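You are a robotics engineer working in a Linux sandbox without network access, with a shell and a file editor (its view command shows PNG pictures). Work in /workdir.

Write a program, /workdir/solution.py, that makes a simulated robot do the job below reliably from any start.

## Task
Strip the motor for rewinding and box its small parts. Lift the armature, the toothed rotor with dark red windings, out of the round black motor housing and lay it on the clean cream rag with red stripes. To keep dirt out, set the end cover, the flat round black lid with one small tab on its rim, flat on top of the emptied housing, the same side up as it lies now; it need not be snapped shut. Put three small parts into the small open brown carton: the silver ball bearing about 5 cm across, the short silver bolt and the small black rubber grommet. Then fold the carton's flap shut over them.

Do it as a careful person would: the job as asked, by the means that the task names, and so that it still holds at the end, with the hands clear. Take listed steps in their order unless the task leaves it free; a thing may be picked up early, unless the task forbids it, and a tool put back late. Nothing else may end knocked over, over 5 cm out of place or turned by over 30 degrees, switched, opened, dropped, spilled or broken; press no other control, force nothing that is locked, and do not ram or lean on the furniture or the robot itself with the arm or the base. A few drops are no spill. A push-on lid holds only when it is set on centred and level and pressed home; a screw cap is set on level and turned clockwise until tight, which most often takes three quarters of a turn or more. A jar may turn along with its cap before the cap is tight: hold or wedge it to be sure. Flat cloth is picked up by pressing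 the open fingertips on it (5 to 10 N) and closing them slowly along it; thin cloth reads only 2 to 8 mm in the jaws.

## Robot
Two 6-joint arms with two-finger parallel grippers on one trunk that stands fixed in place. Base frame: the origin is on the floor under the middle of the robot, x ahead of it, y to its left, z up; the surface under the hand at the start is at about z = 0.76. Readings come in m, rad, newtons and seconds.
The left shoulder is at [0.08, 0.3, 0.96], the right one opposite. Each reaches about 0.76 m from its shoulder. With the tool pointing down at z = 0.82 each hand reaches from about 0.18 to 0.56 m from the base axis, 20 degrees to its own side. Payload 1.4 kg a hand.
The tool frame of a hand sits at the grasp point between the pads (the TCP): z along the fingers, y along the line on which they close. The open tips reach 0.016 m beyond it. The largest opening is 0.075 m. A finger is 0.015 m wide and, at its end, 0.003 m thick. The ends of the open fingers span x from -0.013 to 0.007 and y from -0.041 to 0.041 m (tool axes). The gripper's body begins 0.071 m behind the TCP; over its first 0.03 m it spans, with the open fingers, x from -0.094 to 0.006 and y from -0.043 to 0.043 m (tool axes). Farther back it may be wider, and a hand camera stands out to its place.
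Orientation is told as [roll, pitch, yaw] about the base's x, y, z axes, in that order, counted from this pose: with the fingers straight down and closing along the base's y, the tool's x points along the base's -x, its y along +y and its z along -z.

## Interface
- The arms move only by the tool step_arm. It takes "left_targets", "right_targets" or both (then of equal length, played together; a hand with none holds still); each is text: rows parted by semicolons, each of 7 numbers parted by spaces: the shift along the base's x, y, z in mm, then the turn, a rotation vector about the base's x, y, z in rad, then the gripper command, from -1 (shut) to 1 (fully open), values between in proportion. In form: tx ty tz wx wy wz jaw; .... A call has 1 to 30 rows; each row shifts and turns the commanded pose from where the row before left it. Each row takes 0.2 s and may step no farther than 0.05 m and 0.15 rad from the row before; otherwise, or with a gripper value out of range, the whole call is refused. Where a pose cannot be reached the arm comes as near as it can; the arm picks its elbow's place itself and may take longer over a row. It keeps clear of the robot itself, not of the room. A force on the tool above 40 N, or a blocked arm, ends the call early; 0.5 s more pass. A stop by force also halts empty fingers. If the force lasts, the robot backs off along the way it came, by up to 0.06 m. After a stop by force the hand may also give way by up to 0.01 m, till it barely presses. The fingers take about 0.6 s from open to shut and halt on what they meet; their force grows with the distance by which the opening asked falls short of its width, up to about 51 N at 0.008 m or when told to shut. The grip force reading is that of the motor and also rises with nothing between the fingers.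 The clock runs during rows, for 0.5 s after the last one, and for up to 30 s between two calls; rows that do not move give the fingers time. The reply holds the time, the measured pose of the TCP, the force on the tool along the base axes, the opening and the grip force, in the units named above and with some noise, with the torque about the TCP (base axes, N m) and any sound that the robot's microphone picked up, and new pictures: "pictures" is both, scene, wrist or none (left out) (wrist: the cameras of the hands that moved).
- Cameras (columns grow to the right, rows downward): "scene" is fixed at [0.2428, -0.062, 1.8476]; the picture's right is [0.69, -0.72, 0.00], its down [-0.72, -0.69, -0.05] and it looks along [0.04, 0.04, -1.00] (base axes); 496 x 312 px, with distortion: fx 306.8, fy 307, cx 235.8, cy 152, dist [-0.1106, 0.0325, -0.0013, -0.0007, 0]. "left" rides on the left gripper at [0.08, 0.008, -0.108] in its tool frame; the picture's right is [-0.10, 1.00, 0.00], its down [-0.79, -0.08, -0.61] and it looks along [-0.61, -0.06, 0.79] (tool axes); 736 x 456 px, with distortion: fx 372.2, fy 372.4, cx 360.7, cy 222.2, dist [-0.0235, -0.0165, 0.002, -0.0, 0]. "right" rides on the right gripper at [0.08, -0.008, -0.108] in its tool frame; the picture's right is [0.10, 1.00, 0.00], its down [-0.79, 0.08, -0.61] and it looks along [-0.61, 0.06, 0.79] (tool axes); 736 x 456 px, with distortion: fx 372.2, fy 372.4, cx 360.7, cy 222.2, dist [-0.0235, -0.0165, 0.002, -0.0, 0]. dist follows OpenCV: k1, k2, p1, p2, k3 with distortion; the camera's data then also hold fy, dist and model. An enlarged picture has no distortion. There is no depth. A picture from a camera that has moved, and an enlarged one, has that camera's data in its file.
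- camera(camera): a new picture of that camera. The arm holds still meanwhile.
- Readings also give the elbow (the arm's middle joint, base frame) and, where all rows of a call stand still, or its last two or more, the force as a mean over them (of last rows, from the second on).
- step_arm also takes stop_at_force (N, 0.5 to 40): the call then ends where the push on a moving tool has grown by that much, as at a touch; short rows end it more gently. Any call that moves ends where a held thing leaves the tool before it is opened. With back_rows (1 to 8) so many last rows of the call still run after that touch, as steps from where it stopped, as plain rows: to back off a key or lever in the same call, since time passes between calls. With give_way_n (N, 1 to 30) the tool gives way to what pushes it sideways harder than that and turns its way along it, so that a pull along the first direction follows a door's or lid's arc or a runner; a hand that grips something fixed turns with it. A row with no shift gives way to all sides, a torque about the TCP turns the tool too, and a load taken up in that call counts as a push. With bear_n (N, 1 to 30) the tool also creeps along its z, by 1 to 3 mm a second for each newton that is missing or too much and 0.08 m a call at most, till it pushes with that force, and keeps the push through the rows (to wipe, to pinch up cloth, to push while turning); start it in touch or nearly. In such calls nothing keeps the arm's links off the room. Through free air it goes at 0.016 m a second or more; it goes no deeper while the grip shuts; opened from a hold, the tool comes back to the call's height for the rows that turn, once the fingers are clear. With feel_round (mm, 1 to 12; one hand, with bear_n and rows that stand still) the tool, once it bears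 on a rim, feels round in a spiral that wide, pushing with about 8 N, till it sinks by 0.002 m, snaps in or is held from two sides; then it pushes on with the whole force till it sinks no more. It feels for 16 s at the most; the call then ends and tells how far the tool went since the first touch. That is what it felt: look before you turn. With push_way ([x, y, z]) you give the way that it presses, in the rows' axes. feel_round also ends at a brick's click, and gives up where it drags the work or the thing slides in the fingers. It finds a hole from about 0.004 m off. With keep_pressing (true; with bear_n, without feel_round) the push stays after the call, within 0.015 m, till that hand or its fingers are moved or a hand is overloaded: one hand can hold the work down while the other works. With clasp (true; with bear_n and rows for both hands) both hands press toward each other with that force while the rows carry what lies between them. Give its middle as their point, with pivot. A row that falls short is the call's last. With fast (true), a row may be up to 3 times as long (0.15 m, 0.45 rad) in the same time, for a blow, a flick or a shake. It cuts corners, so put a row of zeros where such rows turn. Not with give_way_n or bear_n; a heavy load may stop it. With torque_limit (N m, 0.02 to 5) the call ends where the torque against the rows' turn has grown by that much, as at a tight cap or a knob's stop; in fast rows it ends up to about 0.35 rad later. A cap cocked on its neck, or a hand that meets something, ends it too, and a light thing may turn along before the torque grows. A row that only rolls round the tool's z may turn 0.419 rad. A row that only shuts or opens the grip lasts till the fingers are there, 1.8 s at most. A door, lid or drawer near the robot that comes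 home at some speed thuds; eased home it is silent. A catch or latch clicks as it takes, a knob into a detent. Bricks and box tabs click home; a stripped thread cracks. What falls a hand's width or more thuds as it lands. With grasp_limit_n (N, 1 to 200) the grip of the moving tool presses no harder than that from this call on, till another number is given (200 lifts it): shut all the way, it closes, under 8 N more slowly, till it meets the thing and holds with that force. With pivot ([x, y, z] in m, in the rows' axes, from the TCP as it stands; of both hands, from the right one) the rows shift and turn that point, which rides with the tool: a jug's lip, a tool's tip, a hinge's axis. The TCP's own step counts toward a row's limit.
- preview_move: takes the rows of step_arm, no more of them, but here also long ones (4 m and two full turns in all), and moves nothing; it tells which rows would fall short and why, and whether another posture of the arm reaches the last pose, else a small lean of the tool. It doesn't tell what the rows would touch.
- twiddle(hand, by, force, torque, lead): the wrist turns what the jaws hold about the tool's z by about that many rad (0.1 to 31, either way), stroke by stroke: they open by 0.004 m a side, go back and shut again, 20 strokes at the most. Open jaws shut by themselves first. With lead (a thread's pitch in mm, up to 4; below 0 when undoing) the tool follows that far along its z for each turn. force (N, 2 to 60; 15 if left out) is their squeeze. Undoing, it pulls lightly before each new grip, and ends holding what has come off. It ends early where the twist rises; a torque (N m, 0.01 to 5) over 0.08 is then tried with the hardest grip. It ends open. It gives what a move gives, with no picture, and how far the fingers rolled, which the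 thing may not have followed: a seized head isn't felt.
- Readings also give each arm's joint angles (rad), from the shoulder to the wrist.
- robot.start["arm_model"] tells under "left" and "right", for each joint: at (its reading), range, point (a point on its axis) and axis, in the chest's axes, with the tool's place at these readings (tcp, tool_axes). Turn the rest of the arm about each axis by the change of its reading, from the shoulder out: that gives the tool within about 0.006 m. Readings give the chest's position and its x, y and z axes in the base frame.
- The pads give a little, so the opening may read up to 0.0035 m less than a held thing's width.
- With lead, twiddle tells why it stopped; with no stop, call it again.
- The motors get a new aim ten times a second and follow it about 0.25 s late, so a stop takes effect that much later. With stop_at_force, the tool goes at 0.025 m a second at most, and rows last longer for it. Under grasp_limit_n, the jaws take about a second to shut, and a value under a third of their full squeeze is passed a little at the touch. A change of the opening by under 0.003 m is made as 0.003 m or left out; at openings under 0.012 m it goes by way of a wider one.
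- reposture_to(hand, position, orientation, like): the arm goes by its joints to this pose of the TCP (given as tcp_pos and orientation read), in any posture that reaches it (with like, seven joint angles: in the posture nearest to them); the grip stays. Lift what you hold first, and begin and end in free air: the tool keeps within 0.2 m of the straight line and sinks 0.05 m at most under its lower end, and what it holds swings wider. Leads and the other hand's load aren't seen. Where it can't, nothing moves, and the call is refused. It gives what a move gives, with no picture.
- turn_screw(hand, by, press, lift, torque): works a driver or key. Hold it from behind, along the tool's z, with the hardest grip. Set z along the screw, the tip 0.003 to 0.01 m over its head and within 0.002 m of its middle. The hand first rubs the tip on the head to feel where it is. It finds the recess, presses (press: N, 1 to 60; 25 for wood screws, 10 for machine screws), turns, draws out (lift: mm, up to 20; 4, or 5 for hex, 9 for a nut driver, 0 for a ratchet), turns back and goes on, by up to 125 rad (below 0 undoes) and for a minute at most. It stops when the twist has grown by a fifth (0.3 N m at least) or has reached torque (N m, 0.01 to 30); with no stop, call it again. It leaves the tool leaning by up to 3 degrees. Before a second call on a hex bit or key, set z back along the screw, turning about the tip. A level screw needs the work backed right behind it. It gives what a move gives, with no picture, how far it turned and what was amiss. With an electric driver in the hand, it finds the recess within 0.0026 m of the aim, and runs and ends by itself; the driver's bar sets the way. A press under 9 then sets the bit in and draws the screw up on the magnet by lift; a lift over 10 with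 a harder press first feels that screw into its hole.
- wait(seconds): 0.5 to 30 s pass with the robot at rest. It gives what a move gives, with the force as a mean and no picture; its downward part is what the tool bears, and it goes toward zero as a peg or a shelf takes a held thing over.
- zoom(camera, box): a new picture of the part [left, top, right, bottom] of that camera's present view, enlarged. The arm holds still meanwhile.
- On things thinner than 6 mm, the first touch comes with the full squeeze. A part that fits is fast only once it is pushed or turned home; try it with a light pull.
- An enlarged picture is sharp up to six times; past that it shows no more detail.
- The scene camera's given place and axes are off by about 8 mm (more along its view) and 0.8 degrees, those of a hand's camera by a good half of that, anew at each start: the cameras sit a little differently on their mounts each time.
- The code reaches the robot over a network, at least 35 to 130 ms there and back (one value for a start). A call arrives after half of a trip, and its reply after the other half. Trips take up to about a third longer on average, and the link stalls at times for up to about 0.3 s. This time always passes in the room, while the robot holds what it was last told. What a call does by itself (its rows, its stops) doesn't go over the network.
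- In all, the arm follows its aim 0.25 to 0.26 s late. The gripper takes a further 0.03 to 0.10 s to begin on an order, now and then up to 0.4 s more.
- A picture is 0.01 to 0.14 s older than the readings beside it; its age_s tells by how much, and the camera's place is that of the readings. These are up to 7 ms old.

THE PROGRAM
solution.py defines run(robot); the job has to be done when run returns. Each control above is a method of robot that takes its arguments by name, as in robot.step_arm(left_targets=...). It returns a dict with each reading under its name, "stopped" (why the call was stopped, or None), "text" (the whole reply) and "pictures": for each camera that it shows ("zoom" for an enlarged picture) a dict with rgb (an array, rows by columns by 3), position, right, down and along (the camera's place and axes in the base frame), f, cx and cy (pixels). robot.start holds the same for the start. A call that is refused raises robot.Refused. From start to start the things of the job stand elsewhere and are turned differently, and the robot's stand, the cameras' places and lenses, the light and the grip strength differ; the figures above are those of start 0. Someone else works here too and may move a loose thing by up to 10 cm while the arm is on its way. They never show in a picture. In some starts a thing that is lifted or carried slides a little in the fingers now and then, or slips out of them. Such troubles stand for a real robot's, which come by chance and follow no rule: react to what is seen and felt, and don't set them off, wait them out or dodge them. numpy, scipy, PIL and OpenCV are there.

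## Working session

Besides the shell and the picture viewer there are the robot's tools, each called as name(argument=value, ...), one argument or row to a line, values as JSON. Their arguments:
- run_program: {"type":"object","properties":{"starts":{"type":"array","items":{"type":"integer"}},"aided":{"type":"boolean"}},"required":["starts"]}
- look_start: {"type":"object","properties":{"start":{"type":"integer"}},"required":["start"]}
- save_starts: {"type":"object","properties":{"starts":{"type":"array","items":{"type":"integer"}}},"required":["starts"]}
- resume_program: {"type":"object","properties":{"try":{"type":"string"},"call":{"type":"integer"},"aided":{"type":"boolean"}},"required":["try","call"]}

Start 0 reads:
clock: 0.0
left_tcp_pos: [0.3976, 0.3005, 0.886]
left_orientation: [-0.007, -0.003, 0.0]
left_force: [-0.4, 0.1, -0.2]
left_moment: [-0.01, -0.01, -0.01]
left_opening: 0.075
left_grip_force: 0.2
left_joint angles: [-0.005, 0.464, 0.0, 1.625, 1.049, 1.564, -0.005]
left_elbow: [0.1979, 0.301, 1.1959]
right_tcp_pos: [0.4, -0.3005, 0.8864]
right_orientation: [-0.005, -0.014, 0.005]
right_force: [-0.3, 0.6, -0.2]
right_moment: [0.06, 0.0, 0.0]
right_opening: 0.075
right_grip_force: 0.1
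right_joint angles: [0.002, 0.463, 0.0, 1.625, 1.038, 1.576, -0.003]
right_elbow: [0.198, -0.2999, 1.1962]
chest position: [-0.0001, -0.0001, 0.9601]
chest axes: [[1.0, 0.0, 0.0], [0.0, 1.0, 0.0], [0.0, 0.0, 1.0]]
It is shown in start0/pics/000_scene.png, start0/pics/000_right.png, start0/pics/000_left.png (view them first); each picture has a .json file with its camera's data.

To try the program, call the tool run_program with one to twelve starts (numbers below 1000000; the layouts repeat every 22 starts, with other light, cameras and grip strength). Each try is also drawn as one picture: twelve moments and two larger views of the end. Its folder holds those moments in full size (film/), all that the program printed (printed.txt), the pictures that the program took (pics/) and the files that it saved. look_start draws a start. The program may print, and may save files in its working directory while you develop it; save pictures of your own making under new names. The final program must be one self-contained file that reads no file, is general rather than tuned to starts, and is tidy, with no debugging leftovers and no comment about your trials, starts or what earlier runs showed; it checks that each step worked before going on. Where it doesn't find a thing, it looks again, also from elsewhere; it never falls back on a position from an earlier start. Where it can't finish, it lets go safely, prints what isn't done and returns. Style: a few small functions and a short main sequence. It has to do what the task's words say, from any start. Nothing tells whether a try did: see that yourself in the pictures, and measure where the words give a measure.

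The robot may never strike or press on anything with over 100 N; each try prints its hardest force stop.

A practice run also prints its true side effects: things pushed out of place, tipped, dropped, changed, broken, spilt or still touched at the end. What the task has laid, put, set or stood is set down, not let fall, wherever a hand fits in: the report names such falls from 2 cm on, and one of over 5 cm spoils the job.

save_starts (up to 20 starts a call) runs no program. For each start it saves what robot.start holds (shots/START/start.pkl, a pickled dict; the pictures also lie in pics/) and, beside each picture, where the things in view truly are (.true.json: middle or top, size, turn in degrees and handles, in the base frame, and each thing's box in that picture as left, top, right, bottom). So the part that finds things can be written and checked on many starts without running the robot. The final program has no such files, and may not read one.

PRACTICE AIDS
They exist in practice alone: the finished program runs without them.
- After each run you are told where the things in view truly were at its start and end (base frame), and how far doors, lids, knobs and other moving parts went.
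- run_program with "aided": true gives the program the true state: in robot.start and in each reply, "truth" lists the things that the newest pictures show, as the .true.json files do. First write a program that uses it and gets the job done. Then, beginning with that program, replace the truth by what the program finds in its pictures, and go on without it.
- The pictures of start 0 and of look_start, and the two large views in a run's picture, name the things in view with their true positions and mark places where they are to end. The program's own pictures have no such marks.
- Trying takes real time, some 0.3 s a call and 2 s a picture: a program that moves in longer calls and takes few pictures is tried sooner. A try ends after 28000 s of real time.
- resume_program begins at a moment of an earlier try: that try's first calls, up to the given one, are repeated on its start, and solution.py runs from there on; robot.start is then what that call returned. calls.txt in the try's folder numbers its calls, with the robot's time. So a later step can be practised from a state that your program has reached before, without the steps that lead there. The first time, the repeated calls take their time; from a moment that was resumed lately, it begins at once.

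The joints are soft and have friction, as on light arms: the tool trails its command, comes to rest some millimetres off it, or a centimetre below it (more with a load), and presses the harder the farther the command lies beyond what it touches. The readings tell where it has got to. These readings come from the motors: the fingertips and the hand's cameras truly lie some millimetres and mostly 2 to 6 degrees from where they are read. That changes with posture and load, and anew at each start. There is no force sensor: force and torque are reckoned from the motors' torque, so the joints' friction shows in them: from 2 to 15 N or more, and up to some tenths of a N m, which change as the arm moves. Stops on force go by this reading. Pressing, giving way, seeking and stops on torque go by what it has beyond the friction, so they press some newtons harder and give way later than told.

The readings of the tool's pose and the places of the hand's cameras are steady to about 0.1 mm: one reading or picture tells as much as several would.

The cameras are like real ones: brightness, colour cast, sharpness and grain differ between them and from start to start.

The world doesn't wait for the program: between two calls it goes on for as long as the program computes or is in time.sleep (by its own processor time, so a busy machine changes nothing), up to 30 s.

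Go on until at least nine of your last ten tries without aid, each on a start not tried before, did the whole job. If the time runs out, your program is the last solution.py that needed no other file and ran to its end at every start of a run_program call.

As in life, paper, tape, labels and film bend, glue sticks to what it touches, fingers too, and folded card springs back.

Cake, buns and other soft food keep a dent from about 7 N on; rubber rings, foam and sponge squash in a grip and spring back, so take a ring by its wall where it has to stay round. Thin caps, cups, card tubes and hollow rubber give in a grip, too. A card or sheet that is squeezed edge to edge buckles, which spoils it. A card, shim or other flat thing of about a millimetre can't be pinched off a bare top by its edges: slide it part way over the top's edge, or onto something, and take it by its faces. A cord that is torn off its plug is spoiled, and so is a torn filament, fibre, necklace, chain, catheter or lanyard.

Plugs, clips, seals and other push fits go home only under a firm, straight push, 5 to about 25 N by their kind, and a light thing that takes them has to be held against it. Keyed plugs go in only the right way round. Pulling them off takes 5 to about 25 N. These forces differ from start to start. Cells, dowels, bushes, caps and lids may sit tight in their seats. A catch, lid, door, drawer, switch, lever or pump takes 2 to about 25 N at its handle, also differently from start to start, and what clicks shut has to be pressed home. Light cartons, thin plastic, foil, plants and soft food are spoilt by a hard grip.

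```bash
cd /workdir; ls -laR . | head -50; cat start0/pics/*.json; nproc; free -g; python3 -V; pip list 2>/dev/null
```

```text
.:
total 16
drwxr-xr-x  4 agent agent 4096 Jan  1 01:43 .
drwxr-xr-x 22 root  root  4096 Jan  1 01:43 ..
drwxr-xr-x  2 agent agent 4096 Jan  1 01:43 pics
drwxr-xr-x  3 agent agent 4096 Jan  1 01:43 start0

./pics:
total 8
drwxr-xr-x 2 agent agent 4096 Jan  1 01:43 .
drwxr-xr-x 4 agent agent 4096 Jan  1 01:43 ..

./start0:
total 12
drwxr-xr-x 3 agent agent 4096 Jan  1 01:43 .
drwxr-xr-x 4 agent agent 4096 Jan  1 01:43 ..
drwxr-xr-x 2 agent agent 4096 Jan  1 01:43 pics

./start0/pics:
total 1212
drwxr-xr-x 2 agent agent   4096 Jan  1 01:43 .
drwxr-xr-x 3 agent agent   4096 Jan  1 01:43 ..
-rw-r--r-- 1 agent agent    276 Jan  1  1970 000_left.json
-rw-r--r-- 1 agent agent 458129 Jan  1  1970 000_left.png
-rw-r--r-- 1 agent agent    275 Jan  1  1970 000_right.json
-rw-r--r-- 1 agent agent 482782 Jan  1  1970 000_right.png
-rw-r--r-- 1 agent agent    278 Jan  1  1970 000_scene.json
-rw-r--r-- 1 agent agent 277823 Jan  1  1970 000_scene.png
{"position": [0.3167, 0.3088, 0.9928], "right": [0.0992, 0.9951, -0.0063], "down": [0.7856, -0.0744, 0.6142], "along": [0.6107, -0.0659, -0.7891], "f": 372.2, "cx": 360.7, "cy": 222.2, "fy": 372.4, "dist": [-0.0235, -0.0165, 0.002, -0.0, 0], "model": "radial", "age_s": 0.028}{"position": [0.3187, -0.3083, 0.9934], "right": [-0.1018, 0.9948, -0.0064], "down": [0.778, 0.0836, 0.6228], "along": [0.6201, 0.0584, -0.7824], "f": 372.2, "cx": 360.7, "cy": 222.2, "fy": 372.4, "dist": [-0.0235, -0.0165, 0.002, -0.0, 0], "model": "radial", "age_s": 0.039}{"position": [0.2428, -0.062, 1.8476], "right": [0.6897, -0.7241, 0.0], "down": [-0.7231, -0.6886, -0.0546], "along": [0.0395, 0.0377, -0.9985], "f": 306.8, "cx": 235.8, "cy":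 152.0, "fy": 307.0, "dist": [-0.1106, 0.0325, -0.0013, -0.0007, 0], "model": "radial", "age_s": 0.051}2
               total        used        free      shared  buff/cache   available
Mem:               3           0           3           0           0           3
Swap:              0           0           0
Python 3.13.15
```

View /workdir/start0/pics/000_scene.png

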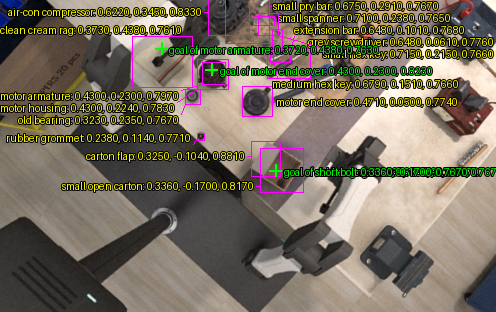

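View /workdir/start0/pics/000_left.png

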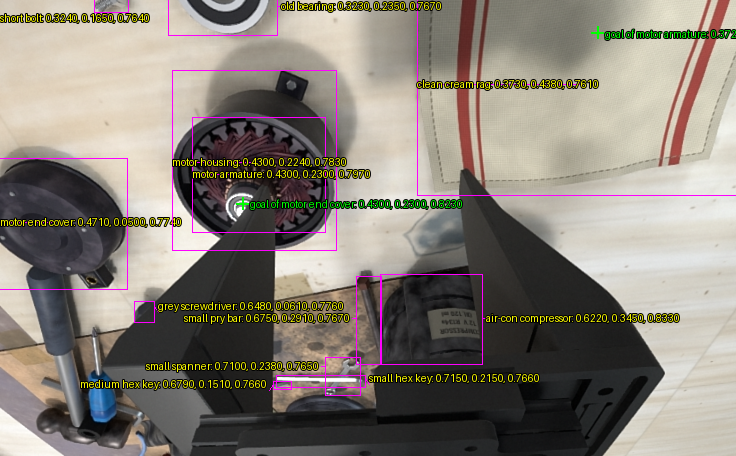

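View /workdir/start0/pics/000_right.png

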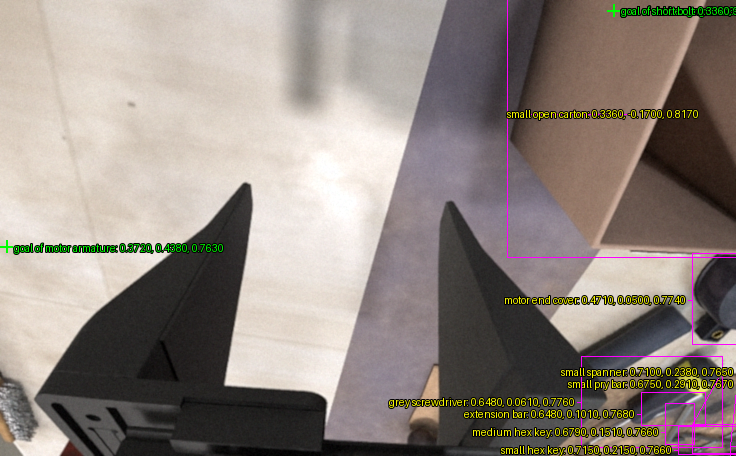

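save_starts(
  starts=[0,1,2,3,4,5,6,7,8,9,10,11,12,13,14,15,16,17,18,19],
)

```text
shots/0: start.pkl, pics/000_scene.true.json, pics/000_right.true.json, pics/000_left.true.json
shots/1: start.pkl, pics/000_scene.true.json, pics/000_right.true.json, pics/000_left.true.json
shots/2: start.pkl, pics/000_scene.true.json, pics/000_right.true.json, pics/000_left.true.json
shots/3: start.pkl, pics/000_scene.true.json, pics/000_right.true.json, pics/000_left.true.json
shots/4: start.pkl, pics/000_scene.true.json, pics/000_right.true.json, pics/000_left.true.json
shots/5: start.pkl, pics/000_scene.true.json, pics/000_right.true.json, pics/000_left.true.json
shots/6: start.pkl, pics/000_scene.true.json, pics/000_right.true.json, pics/000_left.true.json
shots/7: start.pkl, pics/000_scene.true.json, pics/000_right.true.json, pics/000_left.true.json
shots/8: start.pkl, pics/000_scene.true.json, pics/000_right.true.json, pics/000_left.true.json
shots/9: start.pkl, pics/000_scene.true.json, pics/000_right.true.json, pics/000_left.true.json
shots/10: start.pkl, pics/000_scene.true.json, pics/000_right.true.json, pics/000_left.true.json
shots/11: start.pkl, pics/000_scene.true.json, pics/000_right.true.json, pics/000_left.true.json
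shots/12: start.pkl, pics/000_scene.true.json, pics/000_right.true.json, pics/000_left.true.json
shots/13: start.pkl, pics/000_scene.true.json, pics/000_right.true.json, pics/000_left.true.json
shots/14: start.pkl, pics/000_scene.true.json, pics/000_right.true.json, pics/000_left.true.json
shots/15: start.pkl, pics/000_scene.true.json, pics/000_right.true.json, pics/000_left.true.json
shots/16: start.pkl, pics/000_scene.true.json, pics/000_right.true.json, pics/000_left.true.json
shots/17: start.pkl, pics/000_scene.true.json, pics/000_right.true.json, pics/000_left.true.json
shots/18: start.pkl, pics/000_scene.true.json, pics/000_right.true.json, pics/000_left.true.json
shots/19: start.pkl, pics/000_scene.true.json, pics/000_right.true.json, pics/000_left.true.json
```

look_start(
  start=1,
)

```text
clock: 0.0
left_tcp_pos: [0.3976, 0.2978, 0.8846]
left_orientation: [-0.005, -0.002, -0.009]
left_force: [0.2, -0.4, 0.4]
left_moment: [0.0, 0.03, -0.02]
left_opening: 0.0749
left_grip_force: 0.0
left_joint angles: [0.005, 0.468, 0.0, 1.627, 1.045, 1.566, -0.005]
left_elbow: [0.1991, 0.299, 1.196]
right_tcp_pos: [0.398, -0.3011, 0.8844]
right_orientation: [0.002, -0.003, 0.002]
right_force: [-0.6, -0.4, 0.6]
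right_moment: [0.03, -0.03, 0.05]
right_opening: 0.0749
right_grip_force: 0.1
right_joint angles: [-0.003, 0.468, 0.0, 1.627, 1.042, 1.569, -0.005]
right_elbow: [0.1989, -0.2999, 1.196]
chest position: [0.0001, 0.0001, 0.9599]
chest axes: [[1.0, 0.0, 0.0], [0.0, 1.0, 0.0], [0.0, 0.0, 1.0]]
pictures: runs/002_start1/pics/000_scene.png, runs/002_start1/pics/000_right.png, runs/002_start1/pics/000_left.png
```

save_starts(
  starts=[20,21,22,23,24,25,26,27,28,29,30,31,32,33,34,35,36,37,38,39],
)

```text
shots/20: start.pkl, pics/000_scene.true.json, pics/000_right.true.json, pics/000_left.true.json
shots/21: start.pkl, pics/000_scene.true.json, pics/000_right.true.json, pics/000_left.true.json
shots/22: start.pkl, pics/000_scene.true.json, pics/000_right.true.json, pics/000_left.true.json
shots/23: start.pkl, pics/000_scene.true.json, pics/000_right.true.json, pics/000_left.true.json
shots/24: start.pkl, pics/000_scene.true.json, pics/000_right.true.json, pics/000_left.true.json
shots/25: start.pkl, pics/000_scene.true.json, pics/000_right.true.json, pics/000_left.true.json
shots/26: start.pkl, pics/000_scene.true.json, pics/000_right.true.json, pics/000_left.true.json
shots/27: start.pkl, pics/000_scene.true.json, pics/000_right.true.json, pics/000_left.true.json
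shots/28: start.pkl, pics/000_scene.true.json, pics/000_right.true.json, pics/000_left.true.json
shots/29: start.pkl, pics/000_scene.true.json, pics/000_right.true.json, pics/000_left.true.json
shots/30: start.pkl, pics/000_scene.true.json, pics/000_right.true.json, pics/000_left.true.json
shots/31: start.pkl, pics/000_scene.true.json, pics/000_right.true.json, pics/000_left.true.json
shots/32: start.pkl, pics/000_scene.true.json, pics/000_right.true.json, pics/000_left.true.json
shots/33: start.pkl, pics/000_scene.true.json, pics/000_right.true.json, pics/000_left.true.json
shots/34: start.pkl, pics/000_scene.true.json, pics/000_right.true.json, pics/000_left.true.json
shots/35: start.pkl, pics/000_scene.true.json, pics/000_right.true.json, pics/000_left.true.json
shots/36: start.pkl, pics/000_scene.true.json, pics/000_right.true.json, pics/000_left.true.json
shots/37: start.pkl, pics/000_scene.true.json, pics/000_right.true.json, pics/000_left.true.json
shots/38: start.pkl, pics/000_scene.true.json, pics/000_right.true.json, pics/000_left.true.json
shots/39: start.pkl, pics/000_scene.true.json, pics/000_right.true.json, pics/000_left.true.json
```

```bash
cd /workdir; ls -R shots/0; cat shots/0/pics/000_scene.true.json; echo; python3 -c "
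import pickle
d=pickle.load(open('shots/0/start.pkl','rb'))
for k,v in d.items():
    if k=='pictures':
        for c,p in v.items(): print(c,{a:(b if a!='rgb' else b.shape) for a,b in p.items()})
    else: print(k,repr(v))
"; python3 -c "
import numpy, scipy, cv2, PIL; print(numpy.__version__, scipy.__version__, cv2.__version__, PIL.__version__)
import importlib
for m in ['torch','sklearn','skimage','matplotlib','numba','mujoco','jax']:
    try: importlib.import_module(m); print(m,'ok')
    except Exception as e: print(m,'no')
"; which gcc g++ cc
```

```text
shots/0:
pics
start.pkl

shots/0/pics:
000_left.json
000_left.png
000_left.true.json
000_right.json
000_right.png
000_right.true.json
000_scene.json
000_scene.png
000_scene.true.json
{"time_s": 0.0, "things": [{"name": "motor armature", "centre": [0.43, 0.23, 0.797], "size": [0.08, 0.08, 0.066], "yaw": -90.0, "tilt": 0, "foot_top_z": [0.764, 0.83], "box": [202, 62, 225, 84]}, {"name": "clean cream rag", "centre": [0.373, 0.438, 0.761], "corners": [[0.473, 0.345, 0.762], [0.465, 0.542, 0.761], [0.266, 0.535, 0.761], [0.275, 0.338, 0.761]], "top_z": 0.763, "own_corners": [[0.266, 0.535, 0.761], [0.275, 0.338, 0.761], [0.473, 0.345, 0.762], [0.465, 0.542, 0.761]], "lies_open": 1.0, "box": [132, 36, 192, 87]}, {"name": "motor end cover", "centre": [0.471, 0.05, 0.774], "size": [0.097, 0.12, 0.029], "yaw": -90.0, "tilt": 0, "foot_top_z": [0.76, 0.789], "box": [242, 86, 272, 116]}, {"name": "motor housing", "centre": [0.43, 0.224, 0.783], "size": [0.108, 0.113, 0.046], "yaw": -90.0, "tilt": 0, "foot_top_z": [0.76, 0.806], "box": [197, 59, 228, 89]}, {"name": "old bearing", "centre": [0.323, 0.235, 0.767], "size": [0.052, 0.052, 0.015], "yaw": 167.0, "tilt": 0, "foot_top_z": [0.76, 0.775], "box": [185, 89, 200, 104]}, {"name":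 "small open carton", "centre": [0.336, -0.17, 0.817], "size": [0.11, 0.085, 0.115], "yaw": 10.0, "tilt": 0, "foot_top_z": [0.76, 0.875], "box": [260, 148, 303, 192]}, {"name": "rubber grommet", "centre": [0.238, 0.114, 0.771], "size": [0.026, 0.026, 0.022], "yaw": -132.0, "tilt": 0, "foot_top_z": [0.76, 0.782], "box": [197, 133, 204, 140]}, {"name": "short bolt", "centre": [0.324, 0.165, 0.764], "size": [0.018, 0.011, 0.009], "yaw": -77.0, "tilt": 8, "foot_top_z": [0.758, 0.77]}, {"name": "carton flap", "centre": [0.325, -0.104, 0.881], "moves": "turns", "axis": [0.99, 0.17, 0.0], "pivot": [0.329, -0.128, 0.876], "now": 11.7, "shut_open": [180.0, 0.0], "box": [251, 141, 280, 176]}, {"name": "air-con compressor", "centre": [0.622, 0.345, 0.833], "size": [0.108, 0.139, 0.14], "yaw": -90.0, "tilt": 0, "foot_top_z": [0.763, 0.903], "box": [208, -8, 249, 35]}, {"name": "small pry bar", "centre": [0.675, 0.291, 0.767], "size": [0.246, 0.016, 0.009], "yaw": 4.0, "tilt": 0, "foot_top_z": [0.763, 0.772], "box": [225, -8, 269, 43]}, {"name": "grey screwdriver", "centre": [0.648, 0.061, 0.776], "size": [0.178, 0.03, 0.026], "yaw": -13.0, "tilt": 0, "foot_top_z": [0.763, 0.789], "box": [267, 48, 310, 78]}, {"name": "extension bar", "centre": [0.648, 0.101, 0.768], "size": [0.077, 0.013, 0.011], "yaw": -22.0, "tilt": 2, "foot_top_z": [0.761, 0.775], "box": [270, 51, 290, 62]}, {"name": "small spanner", "centre": [0.71, 0.238, 0.765], "size": [0.079, 0.019, 0.004], "yaw": -30.0, "tilt": 0, "foot_top_z": [0.763, 0.767], "box": [253, 16, 274, 25]}, {"name": "small hex key", "centre": [0.715, 0.215, 0.766], "size": [0.099, 0.024, 0.005], "yaw": -92.0, "tilt": 14, "foot_top_z": [0.758, 0.774], "box": [258, 13, 278, 35]}, {"name": "medium hex key", "centre": [0.679, 0.151, 0.766], "size":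 [0.09, 0.025, 0.006], "yaw": -160.0, "tilt": 0, "foot_top_z": [0.763, 0.769], "box": [272, 29, 282, 53]}]}
stopped None
text 'clock: 0.0\nleft_tcp_pos: [0.3976, 0.3005, 0.886]\nleft_orientation: [-0.007, -0.003, 0.0]\nleft_force: [-0.4, 0.1, -0.2]\nleft_moment: [-0.01, -0.01, -0.01]\nleft_opening: 0.075\nleft_grip_force: 0.2\nleft_joint angles: [-0.005, 0.464, 0.0, 1.625, 1.049, 1.564, -0.005]\nleft_elbow: [0.1979, 0.301, 1.1959]\nright_tcp_pos: [0.4, -0.3005, 0.8864]\nright_orientation: [-0.005, -0.014, 0.005]\nright_force: [-0.3, 0.6, -0.2]\nright_moment: [0.06, 0.0, 0.0]\nright_opening: 0.075\nright_grip_force: 0.1\nright_joint angles: [0.002, 0.463, 0.0, 1.625, 1.038, 1.576, -0.003]\nright_elbow: [0.198, -0.2999, 1.1962]\nchest position: [-0.0001, -0.0001, 0.9601]\nchest axes: [[1.0, 0.0, 0.0], [0.0, 1.0, 0.0], [0.0, 0.0, 1.0]]'
clock 0.0
left_tcp_pos [0.3976, 0.3005, 0.886]
left_orientation [-0.007, -0.003, 0.0]
left_force [-0.4, 0.1, -0.2]
left_moment [-0.01, -0.01, -0.01]
left_opening 0.075
left_grip_force 0.2
left_joint angles [-0.005, 0.464, 0.0, 1.625, 1.049, 1.564, -0.005]
left_elbow [0.1979, 0.301, 1.1959]
right_tcp_pos [0.4, -0.3005, 0.8864]
right_orientation [-0.005, -0.014, 0.005]
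right_force [-0.3, 0.6, -0.2]
right_moment [0.06, 0.0, 0.0]
right_opening 0.075
right_grip_force 0.1
right_joint angles [0.002, 0.463, 0.0, 1.625, 1.038, 1.576, -0.003]
right_elbow [0.198, -0.2999, 1.1962]
chest position [-0.0001, -0.0001, 0.9601]
chest axes [[1.0, 0.0, 0.0], [0.0, 1.0, 0.0], [0.0, 0.0, 1.0]]
scene {'position': array([ 0.2428, -0.062 ,  1.8476]), 'right': array([ 0.6897, -0.7241,  0.    ]), 'down': array([-0.7231, -0.6886, -0.0546]), 'along': array([ 0.0395,  0.0377, -0.9985]), 'f': 306.8, 'cx': 235.8, 'cy': 152.0, 'fy': 307.0, 'dist': array([-0.1106,  0.0325, -0.0013, -0.0007,  0.    ]), 'model': 'radial', 'age_s': 0.051, 'rgb': (312, 496, 3)}
right {'position': array([ 0.3187, -0.3083,  0.9934]), 'right': array([-0.1018,  0.9948, -0.0064]), 'down': array([0.778 , 0.0836, 0.6228]), 'along': array([ 0.6201,  0.0584, -0.7824]), 'f': 372.2, 'cx': 360.7, 'cy': 222.2, 'fy': 372.4, 'dist': array([-0.0235, -0.0165,  0.002 , -0.    ,  0.    ]), 'model': 'radial', 'age_s': 0.039, 'rgb': (456, 736, 3)}
left {'position': array([0.3167, 0.3088, 0.9928]), 'right': array([ 0.0992,  0.9951, -0.0063]), 'down': array([ 0.7856, -0.0744,  0.6142]), 'along': array([ 0.6107, -0.0659, -0.7891]), 'f': 372.2, 'cx': 360.7, 'cy': 222.2, 'fy': 372.4, 'dist': array([-0.0235, -0.0165,  0.002 , -0.    ,  0.    ]), 'model': 'radial', 'age_s': 0.028, 'rgb': (456, 736, 3)}
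arm_model {'left': {'at': [-0.00489, 0.46496, 0.0, 1.62543, 1.04859, 1.56329, -0.00524], 'range': [[-2.58309, 3.01942], [-1.53589, 2.05949], [0.0, 0.0], [0.03491, 3.05433], [-1.53589, 1.53589], [0.03491, 3.10669], [-2.05949, 2.05949]], 'point': [[0.06, 0.3, -0.0409], [0.08, 0.3001, 0.0], [0.08, 0.3001, 0.0], [0.1984, 0.3006, 0.236], [0.4408, 0.3018, 0.1664], [0.4805, 0.302, 0.0925], [0.4411, 0.3016, 0.0571]], 'axis': [[0.0, 0.0, -1.0], [-0.0048, 1.0, 0.0], [0.0, 0.0, 0.0], [-0.0048, 1.0, 0.0], [-0.0048, 1.0, 0.0], [1.0, 0.0048, 0.0027], [-0.0027, 0.0076, 1.0]], 'slides': [False, False, False, False, False, False, False], 'tcp': [0.3975, 0.3006, -0.074], 'tool_axes': [[-1.0, 0.0003, -0.0027], [0.0004, 1.0, -0.0076], [0.0027, -0.0076, -1.0]]}, 'right': {'at': [0.00192, 0.46304, 0.0, 1.62508, 1.03899, 1.57673, -0.00401], 'range': [[-2.58309, 3.01942], [-1.53589, 2.05949], [0.0, 0.0], [0.03491, 3.05433], [-1.53589, 1.53589], [0.03491, 3.10669], [-2.05949, 2.05949]], 'point': [[0.06, -0.3, -0.0409], [0.08, -0.2999, 0.0], [0.08, -0.2999, 0.0], [0.1979, -0.2997, 0.2362], [0.4406, -0.2992, 0.1672], [0.4811, -0.2992, 0.0938], [0.4421, -0.2995, 0.0579]], 'axis': [[0.0, 0.0, 1.0], [-0.0019, 1.0, 0.0], [0.0, 0.0, 0.0], [-0.0019, 1.0, 0.0], [-0.0019, 1.0, 0.0], [-0.9999, -0.0019, -0.0145], [0.0145, -0.006, -0.9999]], 'slides': [False, False, False, False, False, False, False], 'tcp': [0.4, -0.3005, -0.0737], 'tool_axes': [[-0.9999, -0.006, -0.0145], [-0.0059, 1.0, -0.006], [0.0145, -0.006, -0.9999]]}}
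2.3.5 1.16.1 4.12.0 12.3.0
torch no
sklearn no
skimage no
matplotlib no
numba no
mujoco ok
jax nowhich: no gcc in (/usr/local/sbin:/usr/local/bin:/usr/sbin:/usr/bin:/sbin:/bin)
which: no g++ in (/usr/local/sbin:/usr/local/bin:/usr/sbin:/usr/bin:/sbin:/bin)
which: no cc in (/usr/local/sbin:/usr/local/bin:/usr/sbin:/usr/bin:/sbin:/bin)
```

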